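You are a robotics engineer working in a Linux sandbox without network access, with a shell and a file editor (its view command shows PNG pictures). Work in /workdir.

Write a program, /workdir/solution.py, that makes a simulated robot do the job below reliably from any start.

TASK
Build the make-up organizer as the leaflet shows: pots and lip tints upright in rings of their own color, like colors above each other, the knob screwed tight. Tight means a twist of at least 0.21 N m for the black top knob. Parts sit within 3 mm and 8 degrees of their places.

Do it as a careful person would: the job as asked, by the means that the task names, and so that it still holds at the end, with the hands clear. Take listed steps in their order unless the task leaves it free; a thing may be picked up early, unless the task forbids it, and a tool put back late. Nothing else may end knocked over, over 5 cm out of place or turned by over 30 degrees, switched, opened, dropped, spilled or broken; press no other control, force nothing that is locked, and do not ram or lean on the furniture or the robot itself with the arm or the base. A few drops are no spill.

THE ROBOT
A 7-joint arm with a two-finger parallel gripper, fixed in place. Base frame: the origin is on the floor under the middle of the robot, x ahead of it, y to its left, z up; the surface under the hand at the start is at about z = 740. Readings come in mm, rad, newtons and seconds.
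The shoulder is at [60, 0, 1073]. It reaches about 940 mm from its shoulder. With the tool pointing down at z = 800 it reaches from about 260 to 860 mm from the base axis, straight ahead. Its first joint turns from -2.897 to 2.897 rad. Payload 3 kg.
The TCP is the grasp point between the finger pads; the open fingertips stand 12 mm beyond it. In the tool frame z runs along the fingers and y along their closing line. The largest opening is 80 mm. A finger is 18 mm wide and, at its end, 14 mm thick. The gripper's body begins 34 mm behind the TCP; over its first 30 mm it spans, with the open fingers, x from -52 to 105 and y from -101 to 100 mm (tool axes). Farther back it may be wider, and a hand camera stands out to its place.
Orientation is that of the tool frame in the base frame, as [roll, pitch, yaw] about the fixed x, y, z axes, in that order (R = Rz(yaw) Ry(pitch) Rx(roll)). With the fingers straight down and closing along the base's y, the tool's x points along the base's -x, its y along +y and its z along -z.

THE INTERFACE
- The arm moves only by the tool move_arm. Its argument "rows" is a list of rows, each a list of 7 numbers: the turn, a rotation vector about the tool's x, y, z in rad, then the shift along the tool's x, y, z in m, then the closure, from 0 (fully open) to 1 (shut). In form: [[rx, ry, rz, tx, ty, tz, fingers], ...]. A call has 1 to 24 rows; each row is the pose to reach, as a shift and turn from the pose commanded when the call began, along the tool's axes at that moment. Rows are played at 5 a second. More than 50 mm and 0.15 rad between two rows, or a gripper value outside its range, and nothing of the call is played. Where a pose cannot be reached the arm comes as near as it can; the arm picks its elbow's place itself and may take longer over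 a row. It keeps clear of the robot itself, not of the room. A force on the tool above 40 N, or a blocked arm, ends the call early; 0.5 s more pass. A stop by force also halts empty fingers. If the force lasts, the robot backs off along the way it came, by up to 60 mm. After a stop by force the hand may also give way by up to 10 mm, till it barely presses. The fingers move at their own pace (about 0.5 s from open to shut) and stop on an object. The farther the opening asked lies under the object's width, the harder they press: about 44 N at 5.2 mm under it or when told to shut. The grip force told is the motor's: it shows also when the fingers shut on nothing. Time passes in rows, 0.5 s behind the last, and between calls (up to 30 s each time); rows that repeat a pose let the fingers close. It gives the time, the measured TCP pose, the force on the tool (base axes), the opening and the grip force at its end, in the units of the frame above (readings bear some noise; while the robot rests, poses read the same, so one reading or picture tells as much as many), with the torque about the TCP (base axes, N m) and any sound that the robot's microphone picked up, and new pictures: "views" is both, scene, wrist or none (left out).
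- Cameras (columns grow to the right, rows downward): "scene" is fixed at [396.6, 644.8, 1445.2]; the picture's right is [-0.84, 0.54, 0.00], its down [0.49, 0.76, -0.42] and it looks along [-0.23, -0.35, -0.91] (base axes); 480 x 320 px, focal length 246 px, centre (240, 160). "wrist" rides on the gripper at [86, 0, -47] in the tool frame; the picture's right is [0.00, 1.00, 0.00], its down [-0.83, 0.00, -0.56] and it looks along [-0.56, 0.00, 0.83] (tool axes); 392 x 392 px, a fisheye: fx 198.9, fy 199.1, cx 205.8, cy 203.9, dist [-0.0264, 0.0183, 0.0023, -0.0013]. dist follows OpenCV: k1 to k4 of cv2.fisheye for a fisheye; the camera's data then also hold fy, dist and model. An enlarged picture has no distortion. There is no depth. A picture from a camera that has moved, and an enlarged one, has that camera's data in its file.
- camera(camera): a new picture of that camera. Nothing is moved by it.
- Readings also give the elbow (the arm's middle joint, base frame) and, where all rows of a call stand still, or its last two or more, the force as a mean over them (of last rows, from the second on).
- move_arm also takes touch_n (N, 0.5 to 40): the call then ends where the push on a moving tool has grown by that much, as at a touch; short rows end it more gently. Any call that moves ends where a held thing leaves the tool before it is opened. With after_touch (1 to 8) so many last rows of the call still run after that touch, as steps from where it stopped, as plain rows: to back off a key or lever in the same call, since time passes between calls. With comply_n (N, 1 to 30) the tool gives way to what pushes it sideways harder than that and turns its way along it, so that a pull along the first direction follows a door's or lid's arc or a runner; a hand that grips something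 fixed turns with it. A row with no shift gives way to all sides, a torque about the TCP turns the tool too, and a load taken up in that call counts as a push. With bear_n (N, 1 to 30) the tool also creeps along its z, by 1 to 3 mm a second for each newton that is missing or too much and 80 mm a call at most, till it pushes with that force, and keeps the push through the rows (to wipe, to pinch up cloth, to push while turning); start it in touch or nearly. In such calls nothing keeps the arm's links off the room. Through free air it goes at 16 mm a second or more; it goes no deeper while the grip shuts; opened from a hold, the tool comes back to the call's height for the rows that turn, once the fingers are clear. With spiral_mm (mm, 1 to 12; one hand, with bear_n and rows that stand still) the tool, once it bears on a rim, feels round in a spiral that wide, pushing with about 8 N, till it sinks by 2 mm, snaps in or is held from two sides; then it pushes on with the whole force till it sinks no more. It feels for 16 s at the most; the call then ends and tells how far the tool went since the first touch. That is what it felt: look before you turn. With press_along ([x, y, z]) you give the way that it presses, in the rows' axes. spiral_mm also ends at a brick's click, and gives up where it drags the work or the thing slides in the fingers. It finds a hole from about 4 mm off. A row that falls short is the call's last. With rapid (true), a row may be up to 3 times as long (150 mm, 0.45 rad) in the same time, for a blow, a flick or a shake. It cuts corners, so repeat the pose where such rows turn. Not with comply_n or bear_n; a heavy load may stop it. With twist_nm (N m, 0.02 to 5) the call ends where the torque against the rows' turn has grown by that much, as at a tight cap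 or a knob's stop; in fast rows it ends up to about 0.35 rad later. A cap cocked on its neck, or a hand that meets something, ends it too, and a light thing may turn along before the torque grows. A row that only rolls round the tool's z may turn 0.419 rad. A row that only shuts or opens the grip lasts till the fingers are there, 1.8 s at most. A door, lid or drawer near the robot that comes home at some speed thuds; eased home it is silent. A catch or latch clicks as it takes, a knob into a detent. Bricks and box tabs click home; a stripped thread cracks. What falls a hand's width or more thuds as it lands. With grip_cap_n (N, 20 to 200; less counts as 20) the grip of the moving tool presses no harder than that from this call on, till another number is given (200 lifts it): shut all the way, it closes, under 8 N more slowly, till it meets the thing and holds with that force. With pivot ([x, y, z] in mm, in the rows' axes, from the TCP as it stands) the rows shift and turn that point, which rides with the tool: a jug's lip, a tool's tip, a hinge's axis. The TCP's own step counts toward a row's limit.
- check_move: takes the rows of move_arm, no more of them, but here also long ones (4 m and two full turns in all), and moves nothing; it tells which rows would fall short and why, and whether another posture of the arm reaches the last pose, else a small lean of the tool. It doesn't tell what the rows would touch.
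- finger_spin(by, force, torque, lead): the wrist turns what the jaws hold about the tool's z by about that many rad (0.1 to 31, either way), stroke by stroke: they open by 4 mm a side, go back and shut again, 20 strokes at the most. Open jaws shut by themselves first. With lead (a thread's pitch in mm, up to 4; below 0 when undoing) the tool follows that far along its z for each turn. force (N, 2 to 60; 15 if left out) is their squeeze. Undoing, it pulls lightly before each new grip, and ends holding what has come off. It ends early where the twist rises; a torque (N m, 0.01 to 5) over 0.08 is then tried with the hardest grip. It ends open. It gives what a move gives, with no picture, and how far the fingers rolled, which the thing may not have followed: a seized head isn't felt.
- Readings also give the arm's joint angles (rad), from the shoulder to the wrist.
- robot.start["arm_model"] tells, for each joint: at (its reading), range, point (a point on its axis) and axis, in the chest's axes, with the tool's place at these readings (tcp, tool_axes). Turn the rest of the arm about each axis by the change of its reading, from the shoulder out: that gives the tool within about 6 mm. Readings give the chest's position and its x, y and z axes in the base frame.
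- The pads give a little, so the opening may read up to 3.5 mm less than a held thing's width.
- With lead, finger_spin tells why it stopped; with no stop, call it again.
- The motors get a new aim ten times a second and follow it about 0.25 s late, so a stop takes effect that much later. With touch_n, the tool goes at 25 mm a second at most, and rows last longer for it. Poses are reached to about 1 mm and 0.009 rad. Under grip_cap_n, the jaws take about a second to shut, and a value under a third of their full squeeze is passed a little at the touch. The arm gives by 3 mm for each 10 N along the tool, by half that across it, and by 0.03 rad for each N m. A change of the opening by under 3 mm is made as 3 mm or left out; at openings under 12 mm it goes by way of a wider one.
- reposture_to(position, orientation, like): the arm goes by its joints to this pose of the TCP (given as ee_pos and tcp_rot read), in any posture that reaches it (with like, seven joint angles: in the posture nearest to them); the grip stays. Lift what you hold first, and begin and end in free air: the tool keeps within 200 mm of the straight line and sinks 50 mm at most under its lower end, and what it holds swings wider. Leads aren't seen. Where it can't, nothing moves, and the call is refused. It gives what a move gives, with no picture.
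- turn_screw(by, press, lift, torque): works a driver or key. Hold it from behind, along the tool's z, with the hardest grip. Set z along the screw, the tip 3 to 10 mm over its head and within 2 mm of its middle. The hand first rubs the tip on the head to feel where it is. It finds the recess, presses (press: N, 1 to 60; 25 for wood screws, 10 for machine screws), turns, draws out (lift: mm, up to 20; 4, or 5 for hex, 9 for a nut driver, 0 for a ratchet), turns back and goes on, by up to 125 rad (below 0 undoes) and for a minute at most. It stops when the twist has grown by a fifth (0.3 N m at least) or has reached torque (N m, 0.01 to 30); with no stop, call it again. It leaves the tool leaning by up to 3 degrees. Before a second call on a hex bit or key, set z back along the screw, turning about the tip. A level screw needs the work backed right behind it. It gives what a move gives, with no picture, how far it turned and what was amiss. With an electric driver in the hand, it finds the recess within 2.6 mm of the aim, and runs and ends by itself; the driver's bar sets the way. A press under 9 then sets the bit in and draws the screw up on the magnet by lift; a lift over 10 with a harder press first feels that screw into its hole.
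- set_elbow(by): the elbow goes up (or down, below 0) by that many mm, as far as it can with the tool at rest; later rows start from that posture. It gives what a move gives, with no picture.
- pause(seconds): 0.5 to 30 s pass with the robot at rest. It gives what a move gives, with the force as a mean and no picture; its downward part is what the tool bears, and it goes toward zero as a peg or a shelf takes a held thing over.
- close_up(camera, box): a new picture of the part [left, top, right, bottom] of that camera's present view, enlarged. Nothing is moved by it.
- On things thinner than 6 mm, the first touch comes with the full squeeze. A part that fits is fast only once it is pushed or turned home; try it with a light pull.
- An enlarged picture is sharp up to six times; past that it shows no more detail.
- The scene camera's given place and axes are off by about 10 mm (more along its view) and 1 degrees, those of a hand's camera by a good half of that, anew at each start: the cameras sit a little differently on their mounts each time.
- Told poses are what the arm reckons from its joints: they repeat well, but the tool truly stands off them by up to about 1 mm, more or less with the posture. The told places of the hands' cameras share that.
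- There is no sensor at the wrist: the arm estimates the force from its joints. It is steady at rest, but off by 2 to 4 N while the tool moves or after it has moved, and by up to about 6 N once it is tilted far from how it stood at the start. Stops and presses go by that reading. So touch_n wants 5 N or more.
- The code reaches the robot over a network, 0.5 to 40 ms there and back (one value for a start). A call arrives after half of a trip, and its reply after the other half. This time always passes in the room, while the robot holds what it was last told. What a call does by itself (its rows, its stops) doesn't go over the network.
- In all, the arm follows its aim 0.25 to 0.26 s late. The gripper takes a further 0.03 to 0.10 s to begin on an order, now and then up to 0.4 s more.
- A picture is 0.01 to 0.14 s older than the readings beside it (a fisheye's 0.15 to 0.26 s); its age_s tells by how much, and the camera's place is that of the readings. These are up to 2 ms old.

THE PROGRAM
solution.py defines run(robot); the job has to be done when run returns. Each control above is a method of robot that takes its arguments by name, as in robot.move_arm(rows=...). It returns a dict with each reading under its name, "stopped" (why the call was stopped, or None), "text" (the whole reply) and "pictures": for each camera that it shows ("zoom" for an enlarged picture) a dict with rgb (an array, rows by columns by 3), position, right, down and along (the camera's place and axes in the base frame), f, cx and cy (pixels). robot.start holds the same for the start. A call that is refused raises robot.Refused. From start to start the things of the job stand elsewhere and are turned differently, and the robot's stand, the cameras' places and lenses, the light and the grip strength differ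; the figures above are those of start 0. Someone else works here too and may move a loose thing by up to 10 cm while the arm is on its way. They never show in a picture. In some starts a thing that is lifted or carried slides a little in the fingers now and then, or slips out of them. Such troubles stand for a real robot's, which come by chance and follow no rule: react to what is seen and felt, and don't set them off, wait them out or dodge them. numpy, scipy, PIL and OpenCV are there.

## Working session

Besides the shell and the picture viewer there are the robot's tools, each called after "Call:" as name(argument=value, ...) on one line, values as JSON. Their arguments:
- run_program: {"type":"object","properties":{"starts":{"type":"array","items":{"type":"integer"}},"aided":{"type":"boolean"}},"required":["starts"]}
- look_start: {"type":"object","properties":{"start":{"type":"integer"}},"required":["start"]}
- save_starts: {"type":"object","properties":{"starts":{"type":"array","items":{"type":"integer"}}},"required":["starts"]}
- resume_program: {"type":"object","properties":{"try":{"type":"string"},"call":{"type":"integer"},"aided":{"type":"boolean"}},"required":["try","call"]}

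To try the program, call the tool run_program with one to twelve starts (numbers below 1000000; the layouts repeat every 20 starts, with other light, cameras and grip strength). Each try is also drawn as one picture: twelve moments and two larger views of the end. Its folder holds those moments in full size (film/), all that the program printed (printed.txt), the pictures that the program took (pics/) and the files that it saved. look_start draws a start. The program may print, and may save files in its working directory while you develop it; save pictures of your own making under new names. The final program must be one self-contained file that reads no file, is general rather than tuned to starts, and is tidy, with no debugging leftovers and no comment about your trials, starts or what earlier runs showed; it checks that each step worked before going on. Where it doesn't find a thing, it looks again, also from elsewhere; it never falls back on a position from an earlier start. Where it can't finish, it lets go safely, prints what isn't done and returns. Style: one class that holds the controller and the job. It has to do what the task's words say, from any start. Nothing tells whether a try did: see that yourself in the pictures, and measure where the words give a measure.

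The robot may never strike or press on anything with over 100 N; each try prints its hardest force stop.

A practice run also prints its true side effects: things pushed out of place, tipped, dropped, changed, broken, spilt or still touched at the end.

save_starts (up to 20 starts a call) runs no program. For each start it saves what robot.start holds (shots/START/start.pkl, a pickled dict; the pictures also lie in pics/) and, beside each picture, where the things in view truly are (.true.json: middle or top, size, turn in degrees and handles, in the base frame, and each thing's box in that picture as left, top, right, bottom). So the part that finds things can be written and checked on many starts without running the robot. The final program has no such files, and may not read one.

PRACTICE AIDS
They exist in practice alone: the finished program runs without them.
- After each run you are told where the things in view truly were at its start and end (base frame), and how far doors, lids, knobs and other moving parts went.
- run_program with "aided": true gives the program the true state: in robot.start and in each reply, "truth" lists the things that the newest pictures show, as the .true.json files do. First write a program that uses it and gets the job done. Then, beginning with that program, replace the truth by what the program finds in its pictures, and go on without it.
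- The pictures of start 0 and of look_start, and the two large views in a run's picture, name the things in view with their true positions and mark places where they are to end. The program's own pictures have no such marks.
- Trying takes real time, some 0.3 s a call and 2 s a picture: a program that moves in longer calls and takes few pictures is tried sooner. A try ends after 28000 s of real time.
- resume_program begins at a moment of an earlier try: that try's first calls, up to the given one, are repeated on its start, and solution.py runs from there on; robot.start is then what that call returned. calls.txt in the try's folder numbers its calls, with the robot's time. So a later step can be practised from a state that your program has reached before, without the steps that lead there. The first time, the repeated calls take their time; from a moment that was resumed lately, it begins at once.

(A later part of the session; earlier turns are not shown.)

Call:
run_program(starts=[0,1,2,3,4,5,6,7,8,9], aided=true)

```text
start 0: the program ran to its end; ended at 24 s after 25 calls; force stops 0; side effects: none; picture: runs/006_start0/film.png
truly, at the start (base frame, mm): long side rail middle [297.0, 651.0, 767.0], turned 45.0 degrees; white divider middle [187.0, 541.0, 775.0], turned 45.0 degrees; long side rail middle [322.0, 626.0, 767.0], turned 45.0 degrees; white divider middle [212.0, 516.0, 775.0], turned 45.0 degrees; long side rail middle [346.0, 601.0, 767.0], turned 45.0 degrees; white divider middle [237.0, 491.0, 775.0], turned 45.0 degrees; long side rail middle [371.0, 576.0, 767.0], turned 45.0 degrees; white divider middle [262.0, 467.0, 775.0], turned 45.0 degrees; red blush pot middle [557.0, 105.0, 756.0], turned 75.0 degrees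; pink blush pot middle [447.0, 242.0, 768.0], turned -45.0 degrees; orange blush pot middle [646.0, 209.0, 756.0], turned -149.0 degrees; purple blush pot middle [535.0, 278.0, 768.0], turned 11.0 degrees; round upper tier middle [620.0, 352.0, 763.0], turned 45.0 degrees; brass collar middle [518.0, 518.0, 759.0], turned -127.0 degrees; red lip tint middle [404.0, 199.0, 775.0], turned 6.0 degrees; pink lip tint middle [345.0, 207.0, 749.0], turned -45.0 degrees
truly, at the end (base frame, mm): long side rail middle [297.0, 651.0, 767.0], turned 45.0 degrees; white divider middle [187.0, 541.0, 775.0], turned 45.0 degrees; long side rail middle [322.0, 626.0, 767.0], turned 45.0 degrees; white divider middle [212.0, 516.0, 775.0], turned 45.0 degrees; long side rail middle [346.0, 601.0, 767.0], turned 45.0 degrees; white divider middle [237.0, 491.0, 775.0], turned 45.0 degrees; long side rail middle [371.0, 576.0, 767.0], turned 45.0 degrees; white divider middle [262.0, 467.0, 775.0], turned 45.0 degrees; red blush pot middle [557.0, 105.0, 756.0], turned 75.0 degrees; pink blush pot middle [447.0, 242.0, 768.0], turned -45.0 degrees; orange blush pot middle [646.0, 209.0, 756.0], turned -149.0 degrees; purple blush pot middle [535.0, 278.0, 768.0], turned 11.0 degrees; round upper tier middle [620.0, 352.0, 763.0], turned 45.0 degrees; brass collar middle [518.0, 518.0, 759.0], turned -127.0 degrees; red lip tint middle [404.0, 199.0, 775.0], turned 6.0 degrees; pink lip tint middle [345.0, 207.0, 749.0], turned -45.0 degrees

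start 1: the program ran to its end; ended at 24 s after 25 calls; force stops 0; side effects: none; picture: runs/006_start1/film.png
truly, at the start (base frame, mm): long side rail middle [226.0, 651.0, 767.0], turned 45.0 degrees; white divider middle [117.0, 541.0, 775.0], turned 45.0 degrees; long side rail middle [251.0, 626.0, 767.0], turned 45.0 degrees; white divider middle [141.0, 516.0, 775.0], turned 45.0 degrees; long side rail middle [276.0, 601.0, 767.0], turned 45.0 degrees; white divider middle [166.0, 491.0, 775.0], turned 45.0 degrees; long side rail middle [300.0, 576.0, 767.0], turned 45.0 degrees; white divider middle [191.0, 467.0, 775.0], turned 45.0 degrees; red blush pot middle [534.0, 178.0, 756.0], turned -71.0 degrees; pink blush pot middle [226.0, 311.0, 756.0], turned 39.0 degrees; orange blush pot middle [429.0, 161.0, 768.0], turned -171.0 degrees; purple blush pot middle [431.0, 297.0, 768.0], turned -45.0 degrees; round upper tier middle [568.0, 343.0, 763.0], turned -75.0 degrees; brass collar middle [440.0, 560.0, 759.0], turned -24.0 degrees; red lip tint middle [95.0, 431.0, 775.0], turned -59.0 degrees; pink lip tint middle [314.0, 219.0, 775.0], turned 105.0 degrees
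truly, at the end (base frame, mm): long side rail middle [226.0, 651.0, 767.0], turned 45.0 degrees; white divider middle [117.0, 541.0, 775.0], turned 45.0 degrees; long side rail middle [251.0, 626.0, 767.0], turned 45.0 degrees; white divider middle [141.0, 516.0, 775.0], turned 45.0 degrees; long side rail middle [276.0, 601.0, 767.0], turned 45.0 degrees; white divider middle [166.0, 491.0, 775.0], turned 45.0 degrees; long side rail middle [300.0, 576.0, 767.0], turned 45.0 degrees; white divider middle [191.0, 467.0, 775.0], turned 45.0 degrees; red blush pot middle [534.0, 178.0, 756.0], turned -71.0 degrees; pink blush pot middle [226.0, 311.0, 756.0], turned 39.0 degrees; orange blush pot middle [429.0, 161.0, 768.0], turned -171.0 degrees; purple blush pot middle [431.0, 297.0, 768.0], turned -45.0 degrees; round upper tier middle [568.0, 343.0, 763.0], turned -75.0 degrees; brass collar middle [440.0, 560.0, 759.0], turned -24.0 degrees; red lip tint middle [95.0, 431.0, 775.0], turned -59.0 degrees; pink lip tint middle [314.0, 219.0, 775.0], turned 105.0 degrees

start 2: the program ran to its end; ended at 23 s after 25 calls; force stops 0; side effects: none; picture: runs/006_start2/film.png
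truly, at the start (base frame, mm): long side rail middle [261.0, 686.0, 767.0], turned 45.0 degrees; white divider middle [152.0, 576.0, 775.0], turned 45.0 degrees; long side rail middle [286.0, 661.0, 767.0], turned 45.0 degrees; white divider middle [177.0, 552.0, 775.0], turned 45.0 degrees; long side rail middle [311.0, 636.0, 767.0], turned 45.0 degrees; white divider middle [201.0, 527.0, 775.0], turned 45.0 degrees; long side rail middle [336.0, 612.0, 767.0], turned 45.0 degrees; white divider middle [226.0, 502.0, 775.0], turned 45.0 degrees; red blush pot middle [523.0, 276.0, 768.0], turned -45.0 degrees; pink blush pot middle [338.0, 259.0, 756.0], turned -29.0 degrees; orange blush pot middle [471.0, 170.0, 768.0], turned -133.0 degrees; purple blush pot middle [479.0, 320.0, 768.0], turned 161.0 degrees; round upper tier middle [600.0, 397.0, 763.0], turned 28.0 degrees; brass collar middle [423.0, 609.0, 759.0], turned -119.0 degrees; red lip tint middle [237.0, 370.0, 775.0], turned -28.0 degrees; pink lip tint middle [384.0, 220.0, 775.0], turned 44.0 degrees
truly, at the end (base frame, mm): long side rail middle [261.0, 686.0, 767.0], turned 45.0 degrees; white divider middle [152.0, 576.0, 775.0], turned 45.0 degrees; long side rail middle [286.0, 661.0, 767.0], turned 45.0 degrees; white divider middle [177.0, 552.0, 775.0], turned 45.0 degrees; long side rail middle [311.0, 636.0, 767.0], turned 45.0 degrees; white divider middle [201.0, 527.0, 775.0], turned 45.0 degrees; long side rail middle [336.0, 612.0, 767.0], turned 45.0 degrees; white divider middle [226.0, 502.0, 775.0], turned 45.0 degrees; red blush pot middle [523.0, 276.0, 768.0], turned -45.0 degrees; pink blush pot middle [338.0, 259.0, 756.0], turned -29.0 degrees; orange blush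 pot middle [471.0, 170.0, 768.0], turned -133.0 degrees; purple blush pot middle [479.0, 320.0, 768.0], turned 161.0 degrees; round upper tier middle [600.0, 397.0, 763.0], turned 28.0 degrees; brass collar middle [423.0, 609.0, 759.0], turned -119.0 degrees; red lip tint middle [237.0, 370.0, 775.0], turned -28.0 degrees; pink lip tint middle [384.0, 220.0, 775.0], turned 44.0 degrees

start 3: the program ran to its end; ended at 23 s after 25 calls; force stops 0; side effects: none; picture: runs/006_start3/film.png
truly, at the start (base frame, mm): long side rail middle [262.0, 545.0, 767.0], turned 45.0 degrees; white divider middle [152.0, 435.0, 775.0], turned 45.0 degrees; long side rail middle [286.0, 520.0, 767.0], turned 45.0 degrees; white divider middle [177.0, 410.0, 775.0], turned 45.0 degrees; long side rail middle [311.0, 495.0, 767.0], turned 45.0 degrees; white divider middle [201.0, 385.0, 775.0], turned 45.0 degrees; long side rail middle [336.0, 470.0, 767.0], turned 45.0 degrees; white divider middle [226.0, 361.0, 775.0], turned 45.0 degrees; red blush pot middle [434.0, 1.0, 760.0], turned -37.0 degrees; pink blush pot middle [448.0, 126.0, 768.0], turned -62.0 degrees; orange blush pot middle [594.0, 67.0, 756.0], turned -155.0 degrees; purple blush pot middle [467.0, 191.0, 768.0], turned -45.0 degrees; round upper tier middle [608.0, 231.0, 763.0], turned -59.0 degrees; brass collar middle [509.0, 451.0, 750.0], turned -47.0 degrees; red lip tint middle [134.0, 325.0, 775.0], turned -18.0 degrees; pink lip tint middle [310.0, 135.0, 749.0], turned -53.0 degrees
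truly, at the end (base frame, mm): long side rail middle [262.0, 545.0, 767.0], turned 45.0 degrees; white divider middle [152.0, 435.0, 775.0], turned 45.0 degrees; long side rail middle [286.0, 520.0, 767.0], turned 45.0 degrees; white divider middle [177.0, 410.0, 775.0], turned 45.0 degrees; long side rail middle [311.0, 495.0, 767.0], turned 45.0 degrees; white divider middle [201.0, 385.0, 775.0], turned 45.0 degrees; long side rail middle [336.0, 470.0, 767.0], turned 45.0 degrees; white divider middle [226.0, 361.0, 775.0], turned 45.0 degrees; red blush pot middle [434.0, 1.0, 760.0], turned -37.0 degrees; pink blush pot middle [448.0, 126.0, 768.0], turned -62.0 degrees; orange blush pot middle [594.0, 67.0, 756.0], turned -155.0 degrees; purple blush pot middle [467.0, 191.0, 768.0], turned -45.0 degrees; round upper tier middle [608.0, 231.0, 763.0], turned -59.0 degrees; brass collar middle [509.0, 451.0, 750.0], turned -47.0 degrees; red lip tint middle [134.0, 325.0, 775.0], turned -18.0 degrees; pink lip tint middle [310.0, 135.0, 749.0], turned -53.0 degrees

start 4: the program ran to its end; ended at 25 s after 25 calls; force stops 0; side effects: none; picture: runs/006_start4/film.png
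truly, at the start (base frame, mm): long side rail middle [720.0, 150.0, 767.0], turned 0.0 degrees; white divider middle [565.0, 150.0, 775.0], turned 0.0 degrees; long side rail middle [720.0, 115.0, 767.0], turned 0.0 degrees; white divider middle [565.0, 115.0, 775.0], turned 0.0 degrees; long side rail middle [720.0, 80.0, 767.0], turned 0.0 degrees; white divider middle [565.0, 80.0, 775.0], turned 0.0 degrees; long side rail middle [720.0, 45.0, 767.0], turned 0.0 degrees; white divider middle [565.0, 45.0, 775.0], turned 0.0 degrees; red blush pot middle [679.0, -408.0, 756.0], turned 32.0 degrees; pink blush pot middle [480.0, -260.0, 756.0], turned -91.0 degrees; orange blush pot middle [522.0, -414.0, 756.0], turned -11.0 degrees; purple blush pot middle [615.0, -245.0, 768.0], turned -90.0 degrees; round upper tier middle [737.0, -290.0, 763.0], turned 0.0 degrees; brass collar middle [808.0, -78.0, 759.0], turned -4.0 degrees; red lip tint middle [530.0, -229.0, 787.0], turned 56.0 degrees; pink lip tint middle [526.0, -290.0, 787.0], turned 123.0 degrees
truly, at the end (base frame, mm): long side rail middle [720.0, 150.0, 767.0], turned 0.0 degrees; white divider middle [565.0, 150.0, 775.0], turned 0.0 degrees; long side rail middle [720.0, 115.0, 767.0], turned 0.0 degrees; white divider middle [565.0, 115.0, 775.0], turned 0.0 degrees; long side rail middle [720.0, 80.0, 767.0], turned 0.0 degrees; white divider middle [565.0, 80.0, 775.0], turned 0.0 degrees; long side rail middle [720.0, 45.0, 767.0], turned 0.0 degrees; white divider middle [565.0, 45.0, 775.0], turned 0.0 degrees; red blush pot middle [679.0, -408.0, 756.0], turned 32.0 degrees; pink blush pot middle [480.0, -260.0, 756.0], turned -91.0 degrees; orange blush pot middle [522.0,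 -414.0, 756.0], turned -11.0 degrees; purple blush pot middle [615.0, -245.0, 768.0], turned -90.0 degrees; round upper tier middle [737.0, -290.0, 763.0], turned 0.0 degrees; brass collar middle [808.0, -78.0, 759.0], turned -4.0 degrees; red lip tint middle [530.0, -229.0, 787.0], turned 56.0 degrees; pink lip tint middle [526.0, -290.0, 787.0], turned 123.0 degrees

start 5: the program ran to its end; ended at 24 s after 25 calls; force stops 0; side effects: none; picture: runs/006_start5/film.png
truly, at the start (base frame, mm): long side rail middle [297.0, 651.0, 767.0], turned 45.0 degrees; white divider middle [187.0, 541.0, 775.0], turned 45.0 degrees; long side rail middle [322.0, 626.0, 767.0], turned 45.0 degrees; white divider middle [212.0, 516.0, 775.0], turned 45.0 degrees; long side rail middle [346.0, 601.0, 767.0], turned 45.0 degrees; white divider middle [237.0, 491.0, 775.0], turned 45.0 degrees; long side rail middle [371.0, 576.0, 767.0], turned 45.0 degrees; white divider middle [262.0, 467.0, 775.0], turned 45.0 degrees; red blush pot middle [580.0, 156.0, 756.0], turned 178.0 degrees; pink blush pot middle [369.0, 231.0, 756.0], turned -146.0 degrees; orange blush pot middle [535.0, 209.0, 768.0], turned -121.0 degrees; purple blush pot middle [502.0, 297.0, 768.0], turned -45.0 degrees; round upper tier middle [644.0, 346.0, 763.0], turned -62.0 degrees; brass collar middle [501.0, 593.0, 750.0], turned -48.0 degrees; red lip tint middle [445.0, 206.0, 787.0], turned 131.0 degrees; pink lip tint middle [385.0, 279.0, 787.0], turned -45.0 degrees
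truly, at the end (base frame, mm): long side rail middle [297.0, 651.0, 767.0], turned 45.0 degrees; white divider middle [187.0, 541.0, 775.0], turned 45.0 degrees; long side rail middle [322.0, 626.0, 767.0], turned 45.0 degrees; white divider middle [212.0, 516.0, 775.0], turned 45.0 degrees; long side rail middle [346.0, 601.0, 767.0], turned 45.0 degrees; white divider middle [237.0, 491.0, 775.0], turned 45.0 degrees; long side rail middle [371.0, 576.0, 767.0], turned 45.0 degrees; white divider middle [262.0, 467.0, 775.0], turned 45.0 degrees; red blush pot middle [580.0, 156.0, 756.0], turned 178.0 degrees; pink blush pot middle [369.0, 231.0, 756.0], turned -146.0 degrees; orange blush pot middle [535.0, 209.0, 768.0], turned -121.0 degrees; purple blush pot middle [502.0, 297.0, 768.0], turned -45.0 degrees; round upper tier middle [644.0, 346.0, 763.0], turned -62.0 degrees; brass collar middle [501.0, 593.0, 750.0], turned -48.0 degrees; red lip tint middle [445.0, 206.0, 787.0], turned 131.0 degrees; pink lip tint middle [385.0, 279.0, 787.0], turned -45.0 degrees

start 6: the program ran to its end; ended at 24 s after 25 calls; force stops 0; side effects: none; picture: runs/006_start6/film.png
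truly, at the start (base frame, mm): long side rail middle [226.0, 651.0, 767.0], turned 45.0 degrees; white divider middle [117.0, 541.0, 775.0], turned 45.0 degrees; long side rail middle [251.0, 626.0, 767.0], turned 45.0 degrees; white divider middle [141.0, 516.0, 775.0], turned 45.0 degrees; long side rail middle [276.0, 601.0, 767.0], turned 45.0 degrees; white divider middle [166.0, 491.0, 775.0], turned 45.0 degrees; long side rail middle [300.0, 576.0, 767.0], turned 45.0 degrees; white divider middle [191.0, 467.0, 775.0], turned 45.0 degrees; red blush pot middle [512.0, 174.0, 762.0], turned -153.0 degrees; pink blush pot middle [376.0, 242.0, 768.0], turned -45.0 degrees; orange blush pot middle [428.0, 116.0, 762.0], turned 80.0 degrees; purple blush pot middle [442.0, 286.0, 768.0], turned 46.0 degrees; round upper tier middle [549.0, 352.0, 763.0], turned 45.0 degrees; brass collar middle [408.0, 583.0, 759.0], turned 66.0 degrees; red lip tint middle [244.0, 350.0, 787.0], turned -45.0 degrees; pink lip tint middle [286.0, 243.0, 775.0], turned -165.0 degrees
truly, at the end (base frame, mm): long side rail middle [226.0, 651.0, 767.0], turned 45.0 degrees; white divider middle [117.0, 541.0, 775.0], turned 45.0 degrees; long side rail middle [251.0, 626.0, 767.0], turned 45.0 degrees; white divider middle [141.0, 516.0, 775.0], turned 45.0 degrees; long side rail middle [276.0, 601.0, 767.0], turned 45.0 degrees; white divider middle [166.0, 491.0, 775.0], turned 45.0 degrees; long side rail middle [300.0, 576.0, 767.0], turned 45.0 degrees; white divider middle [191.0, 467.0, 775.0], turned 45.0 degrees; red blush pot middle [512.0, 174.0, 762.0], turned -153.0 degrees; pink blush pot middle [376.0, 242.0, 768.0], turned -45.0 degrees; orange blush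 pot middle [428.0, 116.0, 762.0], turned 80.0 degrees; purple blush pot middle [442.0, 286.0, 768.0], turned 46.0 degrees; round upper tier middle [549.0, 352.0, 763.0], turned 45.0 degrees; brass collar middle [408.0, 583.0, 759.0], turned 66.0 degrees; red lip tint middle [244.0, 350.0, 787.0], turned -45.0 degrees; pink lip tint middle [286.0, 243.0, 775.0], turned -165.0 degrees

start 7: the program ran to its end; ended at 24 s after 25 calls; force stops 0; side effects: none; picture: runs/006_start7/film.png
truly, at the start (base frame, mm): long side rail middle [297.0, 792.0, 767.0], turned 45.0 degrees; white divider middle [187.0, 682.0, 775.0], turned 45.0 degrees; long side rail middle [322.0, 767.0, 767.0], turned 45.0 degrees; white divider middle [212.0, 658.0, 775.0], turned 45.0 degrees; long side rail middle [346.0, 742.0, 767.0], turned 45.0 degrees; white divider middle [237.0, 633.0, 775.0], turned 45.0 degrees; long side rail middle [371.0, 718.0, 767.0], turned 45.0 degrees; white divider middle [262.0, 608.0, 775.0], turned 45.0 degrees; red blush pot middle [646.0, 346.0, 756.0], turned -51.0 degrees; pink blush pot middle [460.0, 358.0, 768.0], turned 49.0 degrees; orange blush pot middle [455.0, 264.0, 760.0], turned -49.0 degrees; purple blush pot middle [525.0, 441.0, 768.0], turned 176.0 degrees; round upper tier middle [620.0, 493.0, 763.0], turned 45.0 degrees; brass collar middle [448.0, 745.0, 759.0], turned 157.0 degrees; red lip tint middle [412.0, 327.0, 775.0], turned 95.0 degrees; pink lip tint middle [447.0, 412.0, 787.0], turned -33.0 degrees
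truly, at the end (base frame, mm): long side rail middle [297.0, 792.0, 767.0], turned 45.0 degrees; white divider middle [187.0, 682.0, 775.0], turned 45.0 degrees; long side rail middle [322.0, 767.0, 767.0], turned 45.0 degrees; white divider middle [212.0, 658.0, 775.0], turned 45.0 degrees; long side rail middle [346.0, 742.0, 767.0], turned 45.0 degrees; white divider middle [237.0, 633.0, 775.0], turned 45.0 degrees; long side rail middle [371.0, 718.0, 767.0], turned 45.0 degrees; white divider middle [262.0, 608.0, 775.0], turned 45.0 degrees; red blush pot middle [646.0, 346.0, 756.0], turned -51.0 degrees; pink blush pot middle [460.0, 358.0, 768.0], turned 49.0 degrees; orange blush pot middle [455.0, 264.0, 760.0], turned -49.0 degrees; purple blush pot middle [525.0, 441.0, 768.0], turned 176.0 degrees; round upper tier middle [620.0, 493.0, 763.0], turned 45.0 degrees; brass collar middle [448.0, 745.0, 759.0], turned 157.0 degrees; red lip tint middle [412.0, 327.0, 775.0], turned 95.0 degrees; pink lip tint middle [447.0, 412.0, 787.0], turned -33.0 degrees

start 8: the program ran to its end; ended at 24 s after 25 calls; force stops 0; side effects: none; picture: runs/006_start8/film.png
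truly, at the start (base frame, mm): long side rail middle [226.0, 721.0, 767.0], turned 45.0 degrees; white divider middle [117.0, 612.0, 775.0], turned 45.0 degrees; long side rail middle [251.0, 697.0, 767.0], turned 45.0 degrees; white divider middle [141.0, 587.0, 775.0], turned 45.0 degrees; long side rail middle [276.0, 672.0, 767.0], turned 45.0 degrees; white divider middle [166.0, 562.0, 775.0], turned 45.0 degrees; long side rail middle [300.0, 647.0, 767.0], turned 45.0 degrees; white divider middle [191.0, 537.0, 775.0], turned 45.0 degrees; red blush pot middle [563.0, 269.0, 756.0], turned 174.0 degrees; pink blush pot middle [376.0, 313.0, 768.0], turned -45.0 degrees; orange blush pot middle [469.0, 194.0, 756.0], turned 12.0 degrees; purple blush pot middle [431.0, 368.0, 768.0], turned -45.0 degrees; round upper tier middle [549.0, 422.0, 763.0], turned 45.0 degrees; brass collar middle [445.0, 609.0, 759.0], turned -148.0 degrees; red lip tint middle [293.0, 315.0, 775.0], turned 162.0 degrees; pink lip tint middle [351.0, 262.0, 775.0], turned -114.0 degrees
truly, at the end (base frame, mm): long side rail middle [226.0, 721.0, 767.0], turned 45.0 degrees; white divider middle [117.0, 612.0, 775.0], turned 45.0 degrees; long side rail middle [251.0, 697.0, 767.0], turned 45.0 degrees; white divider middle [141.0, 587.0, 775.0], turned 45.0 degrees; long side rail middle [276.0, 672.0, 767.0], turned 45.0 degrees; white divider middle [166.0, 562.0, 775.0], turned 45.0 degrees; long side rail middle [300.0, 647.0, 767.0], turned 45.0 degrees; white divider middle [191.0, 537.0, 775.0], turned 45.0 degrees; red blush pot middle [563.0, 269.0, 756.0], turned 174.0 degrees; pink blush pot middle [376.0, 313.0, 768.0], turned -45.0 degrees; orange blush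 pot middle [469.0, 194.0, 756.0], turned 12.0 degrees; purple blush pot middle [431.0, 368.0, 768.0], turned -45.0 degrees; round upper tier middle [549.0, 422.0, 763.0], turned 45.0 degrees; brass collar middle [445.0, 609.0, 759.0], turned -148.0 degrees; red lip tint middle [293.0, 315.0, 775.0], turned 162.0 degrees; pink lip tint middle [351.0, 262.0, 775.0], turned -114.0 degrees

start 9: the program ran to its end; ended at 25 s after 25 calls; force stops 0; side effects: none; picture: runs/006_start9/film.png
truly, at the start (base frame, mm): long side rail middle [297.0, 651.0, 767.0], turned 45.0 degrees; white divider middle [187.0, 541.0, 775.0], turned 45.0 degrees; long side rail middle [322.0, 626.0, 767.0], turned 45.0 degrees; white divider middle [212.0, 516.0, 775.0], turned 45.0 degrees; long side rail middle [346.0, 601.0, 767.0], turned 45.0 degrees; white divider middle [237.0, 491.0, 775.0], turned 45.0 degrees; long side rail middle [371.0, 576.0, 767.0], turned 45.0 degrees; white divider middle [262.0, 467.0, 775.0], turned 45.0 degrees; red blush pot middle [678.0, 260.0, 756.0], turned -53.0 degrees; pink blush pot middle [447.0, 242.0, 768.0], turned -45.0 degrees; orange blush pot middle [540.0, 181.0, 768.0], turned -78.0 degrees; purple blush pot middle [502.0, 308.0, 768.0], turned 122.0 degrees; round upper tier middle [620.0, 351.0, 763.0], turned 45.0 degrees; brass collar middle [496.0, 570.0, 759.0], turned 133.0 degrees; red lip tint middle [235.0, 371.0, 775.0], turned 79.0 degrees; pink lip tint middle [408.0, 202.0, 775.0], turned -26.0 degrees
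truly, at the end (base frame, mm): long side rail middle [297.0, 651.0, 767.0], turned 45.0 degrees; white divider middle [187.0, 541.0, 775.0], turned 45.0 degrees; long side rail middle [322.0, 626.0, 767.0], turned 45.0 degrees; white divider middle [212.0, 516.0, 775.0], turned 45.0 degrees; long side rail middle [346.0, 601.0, 767.0], turned 45.0 degrees; white divider middle [237.0, 491.0, 775.0], turned 45.0 degrees; long side rail middle [371.0, 576.0, 767.0], turned 45.0 degrees; white divider middle [262.0, 467.0, 775.0], turned 45.0 degrees; red blush pot middle [678.0, 260.0, 756.0], turned -53.0 degrees; pink blush pot middle [447.0, 242.0, 768.0], turned -45.0 degrees; orange blush pot middle [540.0, 181.0, 768.0], turned -78.0 degrees; purple blush pot middle [502.0, 308.0, 768.0], turned 122.0 degrees; round upper tier middle [620.0, 351.0, 763.0], turned 45.0 degrees; brass collar middle [496.0, 570.0, 759.0], turned 133.0 degrees; red lip tint middle [235.0, 371.0, 775.0], turned 79.0 degrees; pink lip tint middle [408.0, 202.0, 775.0], turned -26.0 degrees
```

Call:
run_program(starts=[10,11,12,13,14,15,16,17,18,19], aided=true)

```text
start 10: the program ran to its end; ended at 24 s after 25 calls; force stops 0; side effects: none; picture: runs/007_start10/film.png
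truly, at the start (base frame, mm): long side rail middle [368.0, 721.0, 767.0], turned 45.0 degrees; white divider middle [258.0, 612.0, 775.0], turned 45.0 degrees; long side rail middle [392.0, 697.0, 767.0], turned 45.0 degrees; white divider middle [283.0, 587.0, 775.0], turned 45.0 degrees; long side rail middle [417.0, 672.0, 767.0], turned 45.0 degrees; white divider middle [307.0, 562.0, 775.0], turned 45.0 degrees; long side rail middle [442.0, 647.0, 767.0], turned 45.0 degrees; white divider middle [332.0, 537.0, 775.0], turned 45.0 degrees; red blush pot middle [735.0, 314.0, 756.0], turned -96.0 degrees; pink blush pot middle [518.0, 313.0, 768.0], turned -45.0 degrees; orange blush pot middle [520.0, 200.0, 760.0], turned 132.0 degrees; purple blush pot middle [460.0, 287.0, 756.0], turned -133.0 degrees; round upper tier middle [691.0, 422.0, 763.0], turned 45.0 degrees; brass collar middle [549.0, 695.0, 750.0], turned -45.0 degrees; red lip tint middle [300.0, 438.0, 775.0], turned -11.0 degrees; pink lip tint middle [345.0, 410.0, 775.0], turned 77.0 degrees
truly, at the end (base frame, mm): long side rail middle [368.0, 721.0, 767.0], turned 45.0 degrees; white divider middle [258.0, 612.0, 775.0], turned 45.0 degrees; long side rail middle [392.0, 697.0, 767.0], turned 45.0 degrees; white divider middle [283.0, 587.0, 775.0], turned 45.0 degrees; long side rail middle [417.0, 672.0, 767.0], turned 45.0 degrees; white divider middle [307.0, 562.0, 775.0], turned 45.0 degrees; long side rail middle [442.0, 647.0, 767.0], turned 45.0 degrees; white divider middle [332.0, 537.0, 775.0], turned 45.0 degrees; red blush pot middle [735.0, 314.0, 756.0], turned -96.0 degrees; pink blush pot middle [518.0, 313.0, 768.0], turned -45.0 degrees; orange blush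 pot middle [520.0, 200.0, 760.0], turned 132.0 degrees; purple blush pot middle [460.0, 287.0, 756.0], turned -133.0 degrees; round upper tier middle [691.0, 422.0, 763.0], turned 45.0 degrees; brass collar middle [549.0, 695.0, 750.0], turned -45.0 degrees; red lip tint middle [300.0, 438.0, 775.0], turned -11.0 degrees; pink lip tint middle [345.0, 410.0, 775.0], turned 77.0 degrees

start 11: the program ran to its end; ended at 24 s after 25 calls; force stops 0; side effects: none; picture: runs/007_start11/film.png
truly, at the start (base frame, mm): long side rail middle [297.0, 580.0, 767.0], turned 45.0 degrees; white divider middle [187.0, 470.0, 775.0], turned 45.0 degrees; long side rail middle [322.0, 555.0, 767.0], turned 45.0 degrees; white divider middle [212.0, 445.0, 775.0], turned 45.0 degrees; long side rail middle [346.0, 530.0, 767.0], turned 45.0 degrees; white divider middle [237.0, 421.0, 775.0], turned 45.0 degrees; long side rail middle [371.0, 506.0, 767.0], turned 45.0 degrees; white divider middle [262.0, 396.0, 775.0], turned 45.0 degrees; red blush pot middle [591.0, 112.0, 762.0], turned 129.0 degrees; pink blush pot middle [396.0, 133.0, 756.0], turned -3.0 degrees; orange blush pot middle [477.0, 28.0, 760.0], turned 136.0 degrees; purple blush pot middle [502.0, 226.0, 768.0], turned -45.0 degrees; round upper tier middle [635.0, 266.0, 763.0], turned -90.0 degrees; brass collar middle [502.0, 527.0, 750.0], turned 135.0 degrees; red lip tint middle [332.0, 215.0, 775.0], turned 24.0 degrees; pink lip tint middle [385.0, 209.0, 787.0], turned -45.0 degrees
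truly, at the end (base frame, mm): long side rail middle [297.0, 580.0, 767.0], turned 45.0 degrees; white divider middle [187.0, 470.0, 775.0], turned 45.0 degrees; long side rail middle [322.0, 555.0, 767.0], turned 45.0 degrees; white divider middle [212.0, 445.0, 775.0], turned 45.0 degrees; long side rail middle [346.0, 530.0, 767.0], turned 45.0 degrees; white divider middle [237.0, 421.0, 775.0], turned 45.0 degrees; long side rail middle [371.0, 506.0, 767.0], turned 45.0 degrees; white divider middle [262.0, 396.0, 775.0], turned 45.0 degrees; red blush pot middle [591.0, 112.0, 762.0], turned 129.0 degrees; pink blush pot middle [396.0, 133.0, 756.0], turned -3.0 degrees; orange blush pot middle [477.0, 28.0, 760.0], turned 136.0 degrees; purple blush pot middle [502.0, 226.0, 768.0], turned -45.0 degrees; round upper tier middle [635.0, 266.0, 763.0], turned -90.0 degrees; brass collar middle [502.0, 527.0, 750.0], turned 135.0 degrees; red lip tint middle [332.0, 215.0, 775.0], turned 24.0 degrees; pink lip tint middle [385.0, 209.0, 787.0], turned -45.0 degrees

start 12: the program ran to its end; ended at 24 s after 25 calls; force stops 0; side effects: none; picture: runs/007_start12/film.png
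truly, at the start (base frame, mm): long side rail middle [403.0, 615.0, 767.0], turned 45.0 degrees; white divider middle [293.0, 506.0, 775.0], turned 45.0 degrees; long side rail middle [428.0, 591.0, 767.0], turned 45.0 degrees; white divider middle [318.0, 481.0, 775.0], turned 45.0 degrees; long side rail middle [452.0, 566.0, 767.0], turned 45.0 degrees; white divider middle [343.0, 456.0, 775.0], turned 45.0 degrees; long side rail middle [477.0, 541.0, 767.0], turned 45.0 degrees; white divider middle [368.0, 431.0, 775.0], turned 45.0 degrees; red blush pot middle [709.0, 117.0, 756.0], turned -170.0 degrees; pink blush pot middle [387.0, 279.0, 756.0], turned 76.0 degrees; orange blush pot middle [618.0, 110.0, 768.0], turned 80.0 degrees; purple blush pot middle [551.0, 228.0, 768.0], turned 119.0 degrees; round upper tier middle [726.0, 316.0, 763.0], turned 45.0 degrees; brass collar middle [630.0, 533.0, 750.0], turned 138.0 degrees; red lip tint middle [380.0, 405.0, 787.0], turned -91.0 degrees; pink lip tint middle [324.0, 365.0, 775.0], turned -105.0 degrees
truly, at the end (base frame, mm): long side rail middle [403.0, 615.0, 767.0], turned 45.0 degrees; white divider middle [293.0, 506.0, 775.0], turned 45.0 degrees; long side rail middle [428.0, 591.0, 767.0], turned 45.0 degrees; white divider middle [318.0, 481.0, 775.0], turned 45.0 degrees; long side rail middle [452.0, 566.0, 767.0], turned 45.0 degrees; white divider middle [343.0, 456.0, 775.0], turned 45.0 degrees; long side rail middle [477.0, 541.0, 767.0], turned 45.0 degrees; white divider middle [368.0, 431.0, 775.0], turned 45.0 degrees; red blush pot middle [709.0, 117.0, 756.0], turned -170.0 degrees; pink blush pot middle [387.0, 279.0, 756.0], turned 76.0 degrees; orange blush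 pot middle [618.0, 110.0, 768.0], turned 80.0 degrees; purple blush pot middle [551.0, 228.0, 768.0], turned 119.0 degrees; round upper tier middle [726.0, 316.0, 763.0], turned 45.0 degrees; brass collar middle [630.0, 533.0, 750.0], turned 138.0 degrees; red lip tint middle [380.0, 405.0, 787.0], turned -91.0 degrees; pink lip tint middle [324.0, 365.0, 775.0], turned -105.0 degrees

start 13: the program ran to its end; ended at 23 s after 25 calls; force stops 0; side effects: none; picture: runs/007_start13/film.png
truly, at the start (base frame, mm): long side rail middle [262.0, 757.0, 767.0], turned 45.0 degrees; white divider middle [152.0, 647.0, 775.0], turned 45.0 degrees; long side rail middle [286.0, 732.0, 767.0], turned 45.0 degrees; white divider middle [177.0, 622.0, 775.0], turned 45.0 degrees; long side rail middle [311.0, 707.0, 767.0], turned 45.0 degrees; white divider middle [202.0, 598.0, 775.0], turned 45.0 degrees; long side rail middle [336.0, 682.0, 767.0], turned 45.0 degrees; white divider middle [226.0, 573.0, 775.0], turned 45.0 degrees; red blush pot middle [549.0, 328.0, 768.0], turned -155.0 degrees; pink blush pot middle [404.0, 363.0, 768.0], turned 145.0 degrees; orange blush pot middle [500.0, 204.0, 756.0], turned -99.0 degrees; purple blush pot middle [467.0, 403.0, 768.0], turned -45.0 degrees; round upper tier middle [585.0, 457.0, 763.0], turned 45.0 degrees; brass collar middle [433.0, 699.0, 759.0], turned -71.0 degrees; red lip tint middle [313.0, 366.0, 775.0], turned -57.0 degrees; pink lip tint middle [254.0, 421.0, 775.0], turned -39.0 degrees
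truly, at the end (base frame, mm): long side rail middle [262.0, 757.0, 767.0], turned 45.0 degrees; white divider middle [152.0, 647.0, 775.0], turned 45.0 degrees; long side rail middle [286.0, 732.0, 767.0], turned 45.0 degrees; white divider middle [177.0, 622.0, 775.0], turned 45.0 degrees; long side rail middle [311.0, 707.0, 767.0], turned 45.0 degrees; white divider middle [202.0, 598.0, 775.0], turned 45.0 degrees; long side rail middle [336.0, 682.0, 767.0], turned 45.0 degrees; white divider middle [226.0, 573.0, 775.0], turned 45.0 degrees; red blush pot middle [549.0, 328.0, 768.0], turned -155.0 degrees; pink blush pot middle [404.0, 363.0, 768.0], turned 145.0 degrees; orange blush pot middle [500.0, 204.0, 756.0], turned -99.0 degrees; purple blush pot middle [467.0, 403.0, 768.0], turned -45.0 degrees; round upper tier middle [585.0, 457.0, 763.0], turned 45.0 degrees; brass collar middle [433.0, 699.0, 759.0], turned -71.0 degrees; red lip tint middle [313.0, 366.0, 775.0], turned -57.0 degrees; pink lip tint middle [254.0, 421.0, 775.0], turned -39.0 degrees

start 14: the program ran to its end; ended at 24 s after 25 calls; force stops 0; side effects: none; picture: runs/007_start14/film.png
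truly, at the start (base frame, mm): long side rail middle [332.0, 686.0, 767.0], turned 45.0 degrees; white divider middle [223.0, 576.0, 775.0], turned 45.0 degrees; long side rail middle [357.0, 661.0, 767.0], turned 45.0 degrees; white divider middle [247.0, 552.0, 775.0], turned 45.0 degrees; long side rail middle [382.0, 636.0, 767.0], turned 45.0 degrees; white divider middle [272.0, 527.0, 775.0], turned 45.0 degrees; long side rail middle [407.0, 612.0, 767.0], turned 45.0 degrees; white divider middle [297.0, 502.0, 775.0], turned 45.0 degrees; red blush pot middle [661.0, 234.0, 756.0], turned -120.0 degrees; pink blush pot middle [482.0, 277.0, 768.0], turned -45.0 degrees; orange blush pot middle [627.0, 168.0, 756.0], turned 89.0 degrees; purple blush pot middle [537.0, 332.0, 768.0], turned -45.0 degrees; round upper tier middle [655.0, 387.0, 763.0], turned 45.0 degrees; brass collar middle [506.0, 631.0, 759.0], turned -99.0 degrees; red lip tint middle [207.0, 470.0, 775.0], turned 2.0 degrees; pink lip tint middle [390.0, 281.0, 775.0], turned 150.0 degrees
truly, at the end (base frame, mm): long side rail middle [332.0, 686.0, 767.0], turned 45.0 degrees; white divider middle [223.0, 576.0, 775.0], turned 45.0 degrees; long side rail middle [357.0, 661.0, 767.0], turned 45.0 degrees; white divider middle [247.0, 552.0, 775.0], turned 45.0 degrees; long side rail middle [382.0, 636.0, 767.0], turned 45.0 degrees; white divider middle [272.0, 527.0, 775.0], turned 45.0 degrees; long side rail middle [407.0, 612.0, 767.0], turned 45.0 degrees; white divider middle [297.0, 502.0, 775.0], turned 45.0 degrees; red blush pot middle [661.0, 234.0, 756.0], turned -120.0 degrees; pink blush pot middle [482.0, 277.0, 768.0], turned -45.0 degrees; orange blush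 pot middle [627.0, 168.0, 756.0], turned 89.0 degrees; purple blush pot middle [537.0, 332.0, 768.0], turned -45.0 degrees; round upper tier middle [655.0, 387.0, 763.0], turned 45.0 degrees; brass collar middle [506.0, 631.0, 759.0], turned -99.0 degrees; red lip tint middle [207.0, 470.0, 775.0], turned 2.0 degrees; pink lip tint middle [390.0, 281.0, 775.0], turned 150.0 degrees

start 15: the program ran to its end; ended at 24 s after 25 calls; force stops 0; side effects: none; picture: runs/007_start15/film.png
truly, at the start (base frame, mm): long side rail middle [261.0, 686.0, 767.0], turned 45.0 degrees; white divider middle [152.0, 576.0, 775.0], turned 45.0 degrees; long side rail middle [286.0, 661.0, 767.0], turned 45.0 degrees; white divider middle [177.0, 552.0, 775.0], turned 45.0 degrees; long side rail middle [311.0, 636.0, 767.0], turned 45.0 degrees; white divider middle [201.0, 527.0, 775.0], turned 45.0 degrees; long side rail middle [336.0, 612.0, 767.0], turned 45.0 degrees; white divider middle [226.0, 502.0, 775.0], turned 45.0 degrees; red blush pot middle [606.0, 230.0, 756.0], turned -156.0 degrees; pink blush pot middle [424.0, 272.0, 768.0], turned 130.0 degrees; orange blush pot middle [500.0, 238.0, 768.0], turned 95.0 degrees; purple blush pot middle [501.0, 335.0, 768.0], turned -45.0 degrees; round upper tier middle [616.0, 393.0, 763.0], turned -33.0 degrees; brass collar middle [535.0, 494.0, 759.0], turned 135.0 degrees; red lip tint middle [250.0, 485.0, 787.0], turned -64.0 degrees; pink lip tint middle [378.0, 243.0, 775.0], turned 132.0 degrees
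truly, at the end (base frame, mm): long side rail middle [261.0, 686.0, 767.0], turned 45.0 degrees; white divider middle [152.0, 576.0, 775.0], turned 45.0 degrees; long side rail middle [286.0, 661.0, 767.0], turned 45.0 degrees; white divider middle [177.0, 552.0, 775.0], turned 45.0 degrees; long side rail middle [311.0, 636.0, 767.0], turned 45.0 degrees; white divider middle [201.0, 527.0, 775.0], turned 45.0 degrees; long side rail middle [336.0, 612.0, 767.0], turned 45.0 degrees; white divider middle [226.0, 502.0, 775.0], turned 45.0 degrees; red blush pot middle [606.0, 230.0, 756.0], turned -156.0 degrees; pink blush pot middle [424.0, 272.0, 768.0], turned 130.0 degrees; orange blush pot middle [500.0, 238.0, 768.0], turned 95.0 degrees; purple blush pot middle [501.0, 335.0, 768.0], turned -45.0 degrees; round upper tier middle [616.0, 393.0, 763.0], turned -33.0 degrees; brass collar middle [535.0, 494.0, 759.0], turned 135.0 degrees; red lip tint middle [250.0, 485.0, 787.0], turned -64.0 degrees; pink lip tint middle [378.0, 243.0, 775.0], turned 132.0 degrees

start 16: the program ran to its end; ended at 23 s after 25 calls; force stops 0; side effects: none; picture: runs/007_start16/film.png
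truly, at the start (base frame, mm): long side rail middle [261.0, 686.0, 767.0], turned 45.0 degrees; white divider middle [152.0, 576.0, 775.0], turned 45.0 degrees; long side rail middle [286.0, 661.0, 767.0], turned 45.0 degrees; white divider middle [177.0, 552.0, 775.0], turned 45.0 degrees; long side rail middle [311.0, 636.0, 767.0], turned 45.0 degrees; white divider middle [201.0, 527.0, 775.0], turned 45.0 degrees; long side rail middle [336.0, 612.0, 767.0], turned 45.0 degrees; white divider middle [226.0, 502.0, 775.0], turned 45.0 degrees; red blush pot middle [548.0, 260.0, 768.0], turned 91.0 degrees; pink blush pot middle [411.0, 277.0, 768.0], turned -45.0 degrees; orange blush pot middle [660.0, 315.0, 756.0], turned 167.0 degrees; purple blush pot middle [465.0, 353.0, 768.0], turned 161.0 degrees; round upper tier middle [585.0, 387.0, 763.0], turned 45.0 degrees; brass collar middle [491.0, 565.0, 759.0], turned -156.0 degrees; red lip tint middle [231.0, 462.0, 787.0], turned 73.0 degrees; pink lip tint middle [210.0, 411.0, 775.0], turned -31.0 degrees
truly, at the end (base frame, mm): long side rail middle [261.0, 686.0, 767.0], turned 45.0 degrees; white divider middle [152.0, 576.0, 775.0], turned 45.0 degrees; long side rail middle [286.0, 661.0, 767.0], turned 45.0 degrees; white divider middle [177.0, 552.0, 775.0], turned 45.0 degrees; long side rail middle [311.0, 636.0, 767.0], turned 45.0 degrees; white divider middle [201.0, 527.0, 775.0], turned 45.0 degrees; long side rail middle [336.0, 612.0, 767.0], turned 45.0 degrees; white divider middle [226.0, 502.0, 775.0], turned 45.0 degrees; red blush pot middle [548.0, 260.0, 768.0], turned 91.0 degrees; pink blush pot middle [411.0, 277.0, 768.0], turned -45.0 degrees; orange blush pot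 middle [660.0, 315.0, 756.0], turned 167.0 degrees; purple blush pot middle [465.0, 353.0, 768.0], turned 161.0 degrees; round upper tier middle [585.0, 387.0, 763.0], turned 45.0 degrees; brass collar middle [491.0, 565.0, 759.0], turned -156.0 degrees; red lip tint middle [231.0, 462.0, 787.0], turned 73.0 degrees; pink lip tint middle [210.0, 411.0, 775.0], turned -31.0 degrees

start 17: the program ran to its end; ended at 25 s after 25 calls; force stops 0; side effects: none; picture: runs/007_start17/film.png
truly, at the start (base frame, mm): long side rail middle [368.0, 721.0, 767.0], turned 45.0 degrees; white divider middle [258.0, 612.0, 775.0], turned 45.0 degrees; long side rail middle [392.0, 697.0, 767.0], turned 45.0 degrees; white divider middle [283.0, 587.0, 775.0], turned 45.0 degrees; long side rail middle [417.0, 672.0, 767.0], turned 45.0 degrees; white divider middle [308.0, 562.0, 775.0], turned 45.0 degrees; long side rail middle [442.0, 647.0, 767.0], turned 45.0 degrees; white divider middle [332.0, 537.0, 775.0], turned 45.0 degrees; red blush pot middle [735.0, 325.0, 756.0], turned -55.0 degrees; pink blush pot middle [407.0, 334.0, 756.0], turned -129.0 degrees; orange blush pot middle [637.0, 257.0, 768.0], turned 60.0 degrees; purple blush pot middle [474.0, 261.0, 756.0], turned -110.0 degrees; round upper tier middle [691.0, 422.0, 763.0], turned 45.0 degrees; brass collar middle [621.0, 587.0, 759.0], turned 3.0 degrees; red lip tint middle [267.0, 476.0, 775.0], turned 164.0 degrees; pink lip tint middle [323.0, 428.0, 775.0], turned 77.0 degrees
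truly, at the end (base frame, mm): long side rail middle [368.0, 721.0, 767.0], turned 45.0 degrees; white divider middle [258.0, 612.0, 775.0], turned 45.0 degrees; long side rail middle [392.0, 697.0, 767.0], turned 45.0 degrees; white divider middle [283.0, 587.0, 775.0], turned 45.0 degrees; long side rail middle [417.0, 672.0, 767.0], turned 45.0 degrees; white divider middle [308.0, 562.0, 775.0], turned 45.0 degrees; long side rail middle [442.0, 647.0, 767.0], turned 45.0 degrees; white divider middle [332.0, 537.0, 775.0], turned 45.0 degrees; red blush pot middle [735.0, 325.0, 756.0], turned -55.0 degrees; pink blush pot middle [407.0, 334.0, 756.0], turned -129.0 degrees; orange blush pot middle [637.0, 257.0, 768.0], turned 60.0 degrees; purple blush pot middle [474.0, 261.0, 756.0], turned -110.0 degrees; round upper tier middle [691.0, 422.0, 763.0], turned 45.0 degrees; brass collar middle [621.0, 587.0, 759.0], turned 3.0 degrees; red lip tint middle [267.0, 476.0, 775.0], turned 164.0 degrees; pink lip tint middle [323.0, 428.0, 775.0], turned 77.0 degrees

start 18: the program ran to its end; ended at 24 s after 25 calls; force stops 0; side effects: none; picture: runs/007_start18/film.png
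truly, at the start (base frame, mm): long side rail middle [261.0, 686.0, 767.0], turned 45.0 degrees; white divider middle [152.0, 576.0, 775.0], turned 45.0 degrees; long side rail middle [286.0, 661.0, 767.0], turned 45.0 degrees; white divider middle [177.0, 552.0, 775.0], turned 45.0 degrees; long side rail middle [311.0, 636.0, 767.0], turned 45.0 degrees; white divider middle [201.0, 527.0, 775.0], turned 45.0 degrees; long side rail middle [336.0, 612.0, 767.0], turned 45.0 degrees; white divider middle [226.0, 502.0, 775.0], turned 45.0 degrees; red blush pot middle [428.0, 149.0, 760.0], turned -44.0 degrees; pink blush pot middle [431.0, 253.0, 768.0], turned 31.0 degrees; orange blush pot middle [547.0, 199.0, 756.0], turned -145.0 degrees; purple blush pot middle [472.0, 317.0, 768.0], turned 80.0 degrees; round upper tier middle [585.0, 387.0, 763.0], turned 45.0 degrees; brass collar middle [423.0, 618.0, 759.0], turned -154.0 degrees; red lip tint middle [194.0, 446.0, 787.0], turned -35.0 degrees; pink lip tint middle [129.0, 452.0, 749.0], turned 132.0 degrees
truly, at the end (base frame, mm): long side rail middle [261.0, 686.0, 767.0], turned 45.0 degrees; white divider middle [152.0, 576.0, 775.0], turned 45.0 degrees; long side rail middle [286.0, 661.0, 767.0], turned 45.0 degrees; white divider middle [177.0, 552.0, 775.0], turned 45.0 degrees; long side rail middle [311.0, 636.0, 767.0], turned 45.0 degrees; white divider middle [201.0, 527.0, 775.0], turned 45.0 degrees; long side rail middle [336.0, 612.0, 767.0], turned 45.0 degrees; white divider middle [226.0, 502.0, 775.0], turned 45.0 degrees; red blush pot middle [428.0, 149.0, 760.0], turned -44.0 degrees; pink blush pot middle [431.0, 253.0, 768.0], turned 31.0 degrees; orange blush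 pot middle [547.0, 199.0, 756.0], turned -145.0 degrees; purple blush pot middle [472.0, 317.0, 768.0], turned 80.0 degrees; round upper tier middle [585.0, 387.0, 763.0], turned 45.0 degrees; brass collar middle [423.0, 618.0, 759.0], turned -154.0 degrees; red lip tint middle [194.0, 446.0, 787.0], turned -35.0 degrees; pink lip tint middle [129.0, 452.0, 749.0], turned 132.0 degrees

start 19: the program ran to its end; ended at 24 s after 25 calls; force stops 0; side effects: none; picture: runs/007_start19/film.png
truly, at the start (base frame, mm): long side rail middle [261.0, 686.0, 767.0], turned 45.0 degrees; white divider middle [152.0, 576.0, 775.0], turned 45.0 degrees; long side rail middle [286.0, 661.0, 767.0], turned 45.0 degrees; white divider middle [177.0, 552.0, 775.0], turned 45.0 degrees; long side rail middle [311.0, 636.0, 767.0], turned 45.0 degrees; white divider middle [201.0, 527.0, 775.0], turned 45.0 degrees; long side rail middle [336.0, 612.0, 767.0], turned 45.0 degrees; white divider middle [226.0, 502.0, 775.0], turned 45.0 degrees; red blush pot middle [529.0, 174.0, 756.0], turned -108.0 degrees; pink blush pot middle [358.0, 246.0, 756.0], turned 21.0 degrees; orange blush pot middle [452.0, 197.0, 768.0], turned -15.0 degrees; purple blush pot middle [467.0, 332.0, 768.0], turned -45.0 degrees; round upper tier middle [585.0, 387.0, 763.0], turned 45.0 degrees; brass collar middle [466.0, 559.0, 759.0], turned 146.0 degrees; red lip tint middle [402.0, 296.0, 787.0], turned -177.0 degrees; pink lip tint middle [296.0, 282.0, 749.0], turned 133.0 degrees
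truly, at the end (base frame, mm): long side rail middle [261.0, 686.0, 767.0], turned 45.0 degrees; white divider middle [152.0, 576.0, 775.0], turned 45.0 degrees; long side rail middle [286.0, 661.0, 767.0], turned 45.0 degrees; white divider middle [177.0, 552.0, 775.0], turned 45.0 degrees; long side rail middle [311.0, 636.0, 767.0], turned 45.0 degrees; white divider middle [201.0, 527.0, 775.0], turned 45.0 degrees; long side rail middle [336.0, 612.0, 767.0], turned 45.0 degrees; white divider middle [226.0, 502.0, 775.0], turned 45.0 degrees; red blush pot middle [529.0, 174.0, 756.0], turned -108.0 degrees; pink blush pot middle [358.0, 246.0, 756.0], turned 21.0 degrees; orange blush pot middle [452.0, 197.0, 768.0], turned -15.0 degrees; purple blush pot middle [467.0, 332.0, 768.0], turned -45.0 degrees; round upper tier middle [585.0, 387.0, 763.0], turned 45.0 degrees; brass collar middle [466.0, 559.0, 759.0], turned 146.0 degrees; red lip tint middle [402.0, 296.0, 787.0], turned -177.0 degrees; pink lip tint middle [296.0, 282.0, 749.0], turned 133.0 degrees
```

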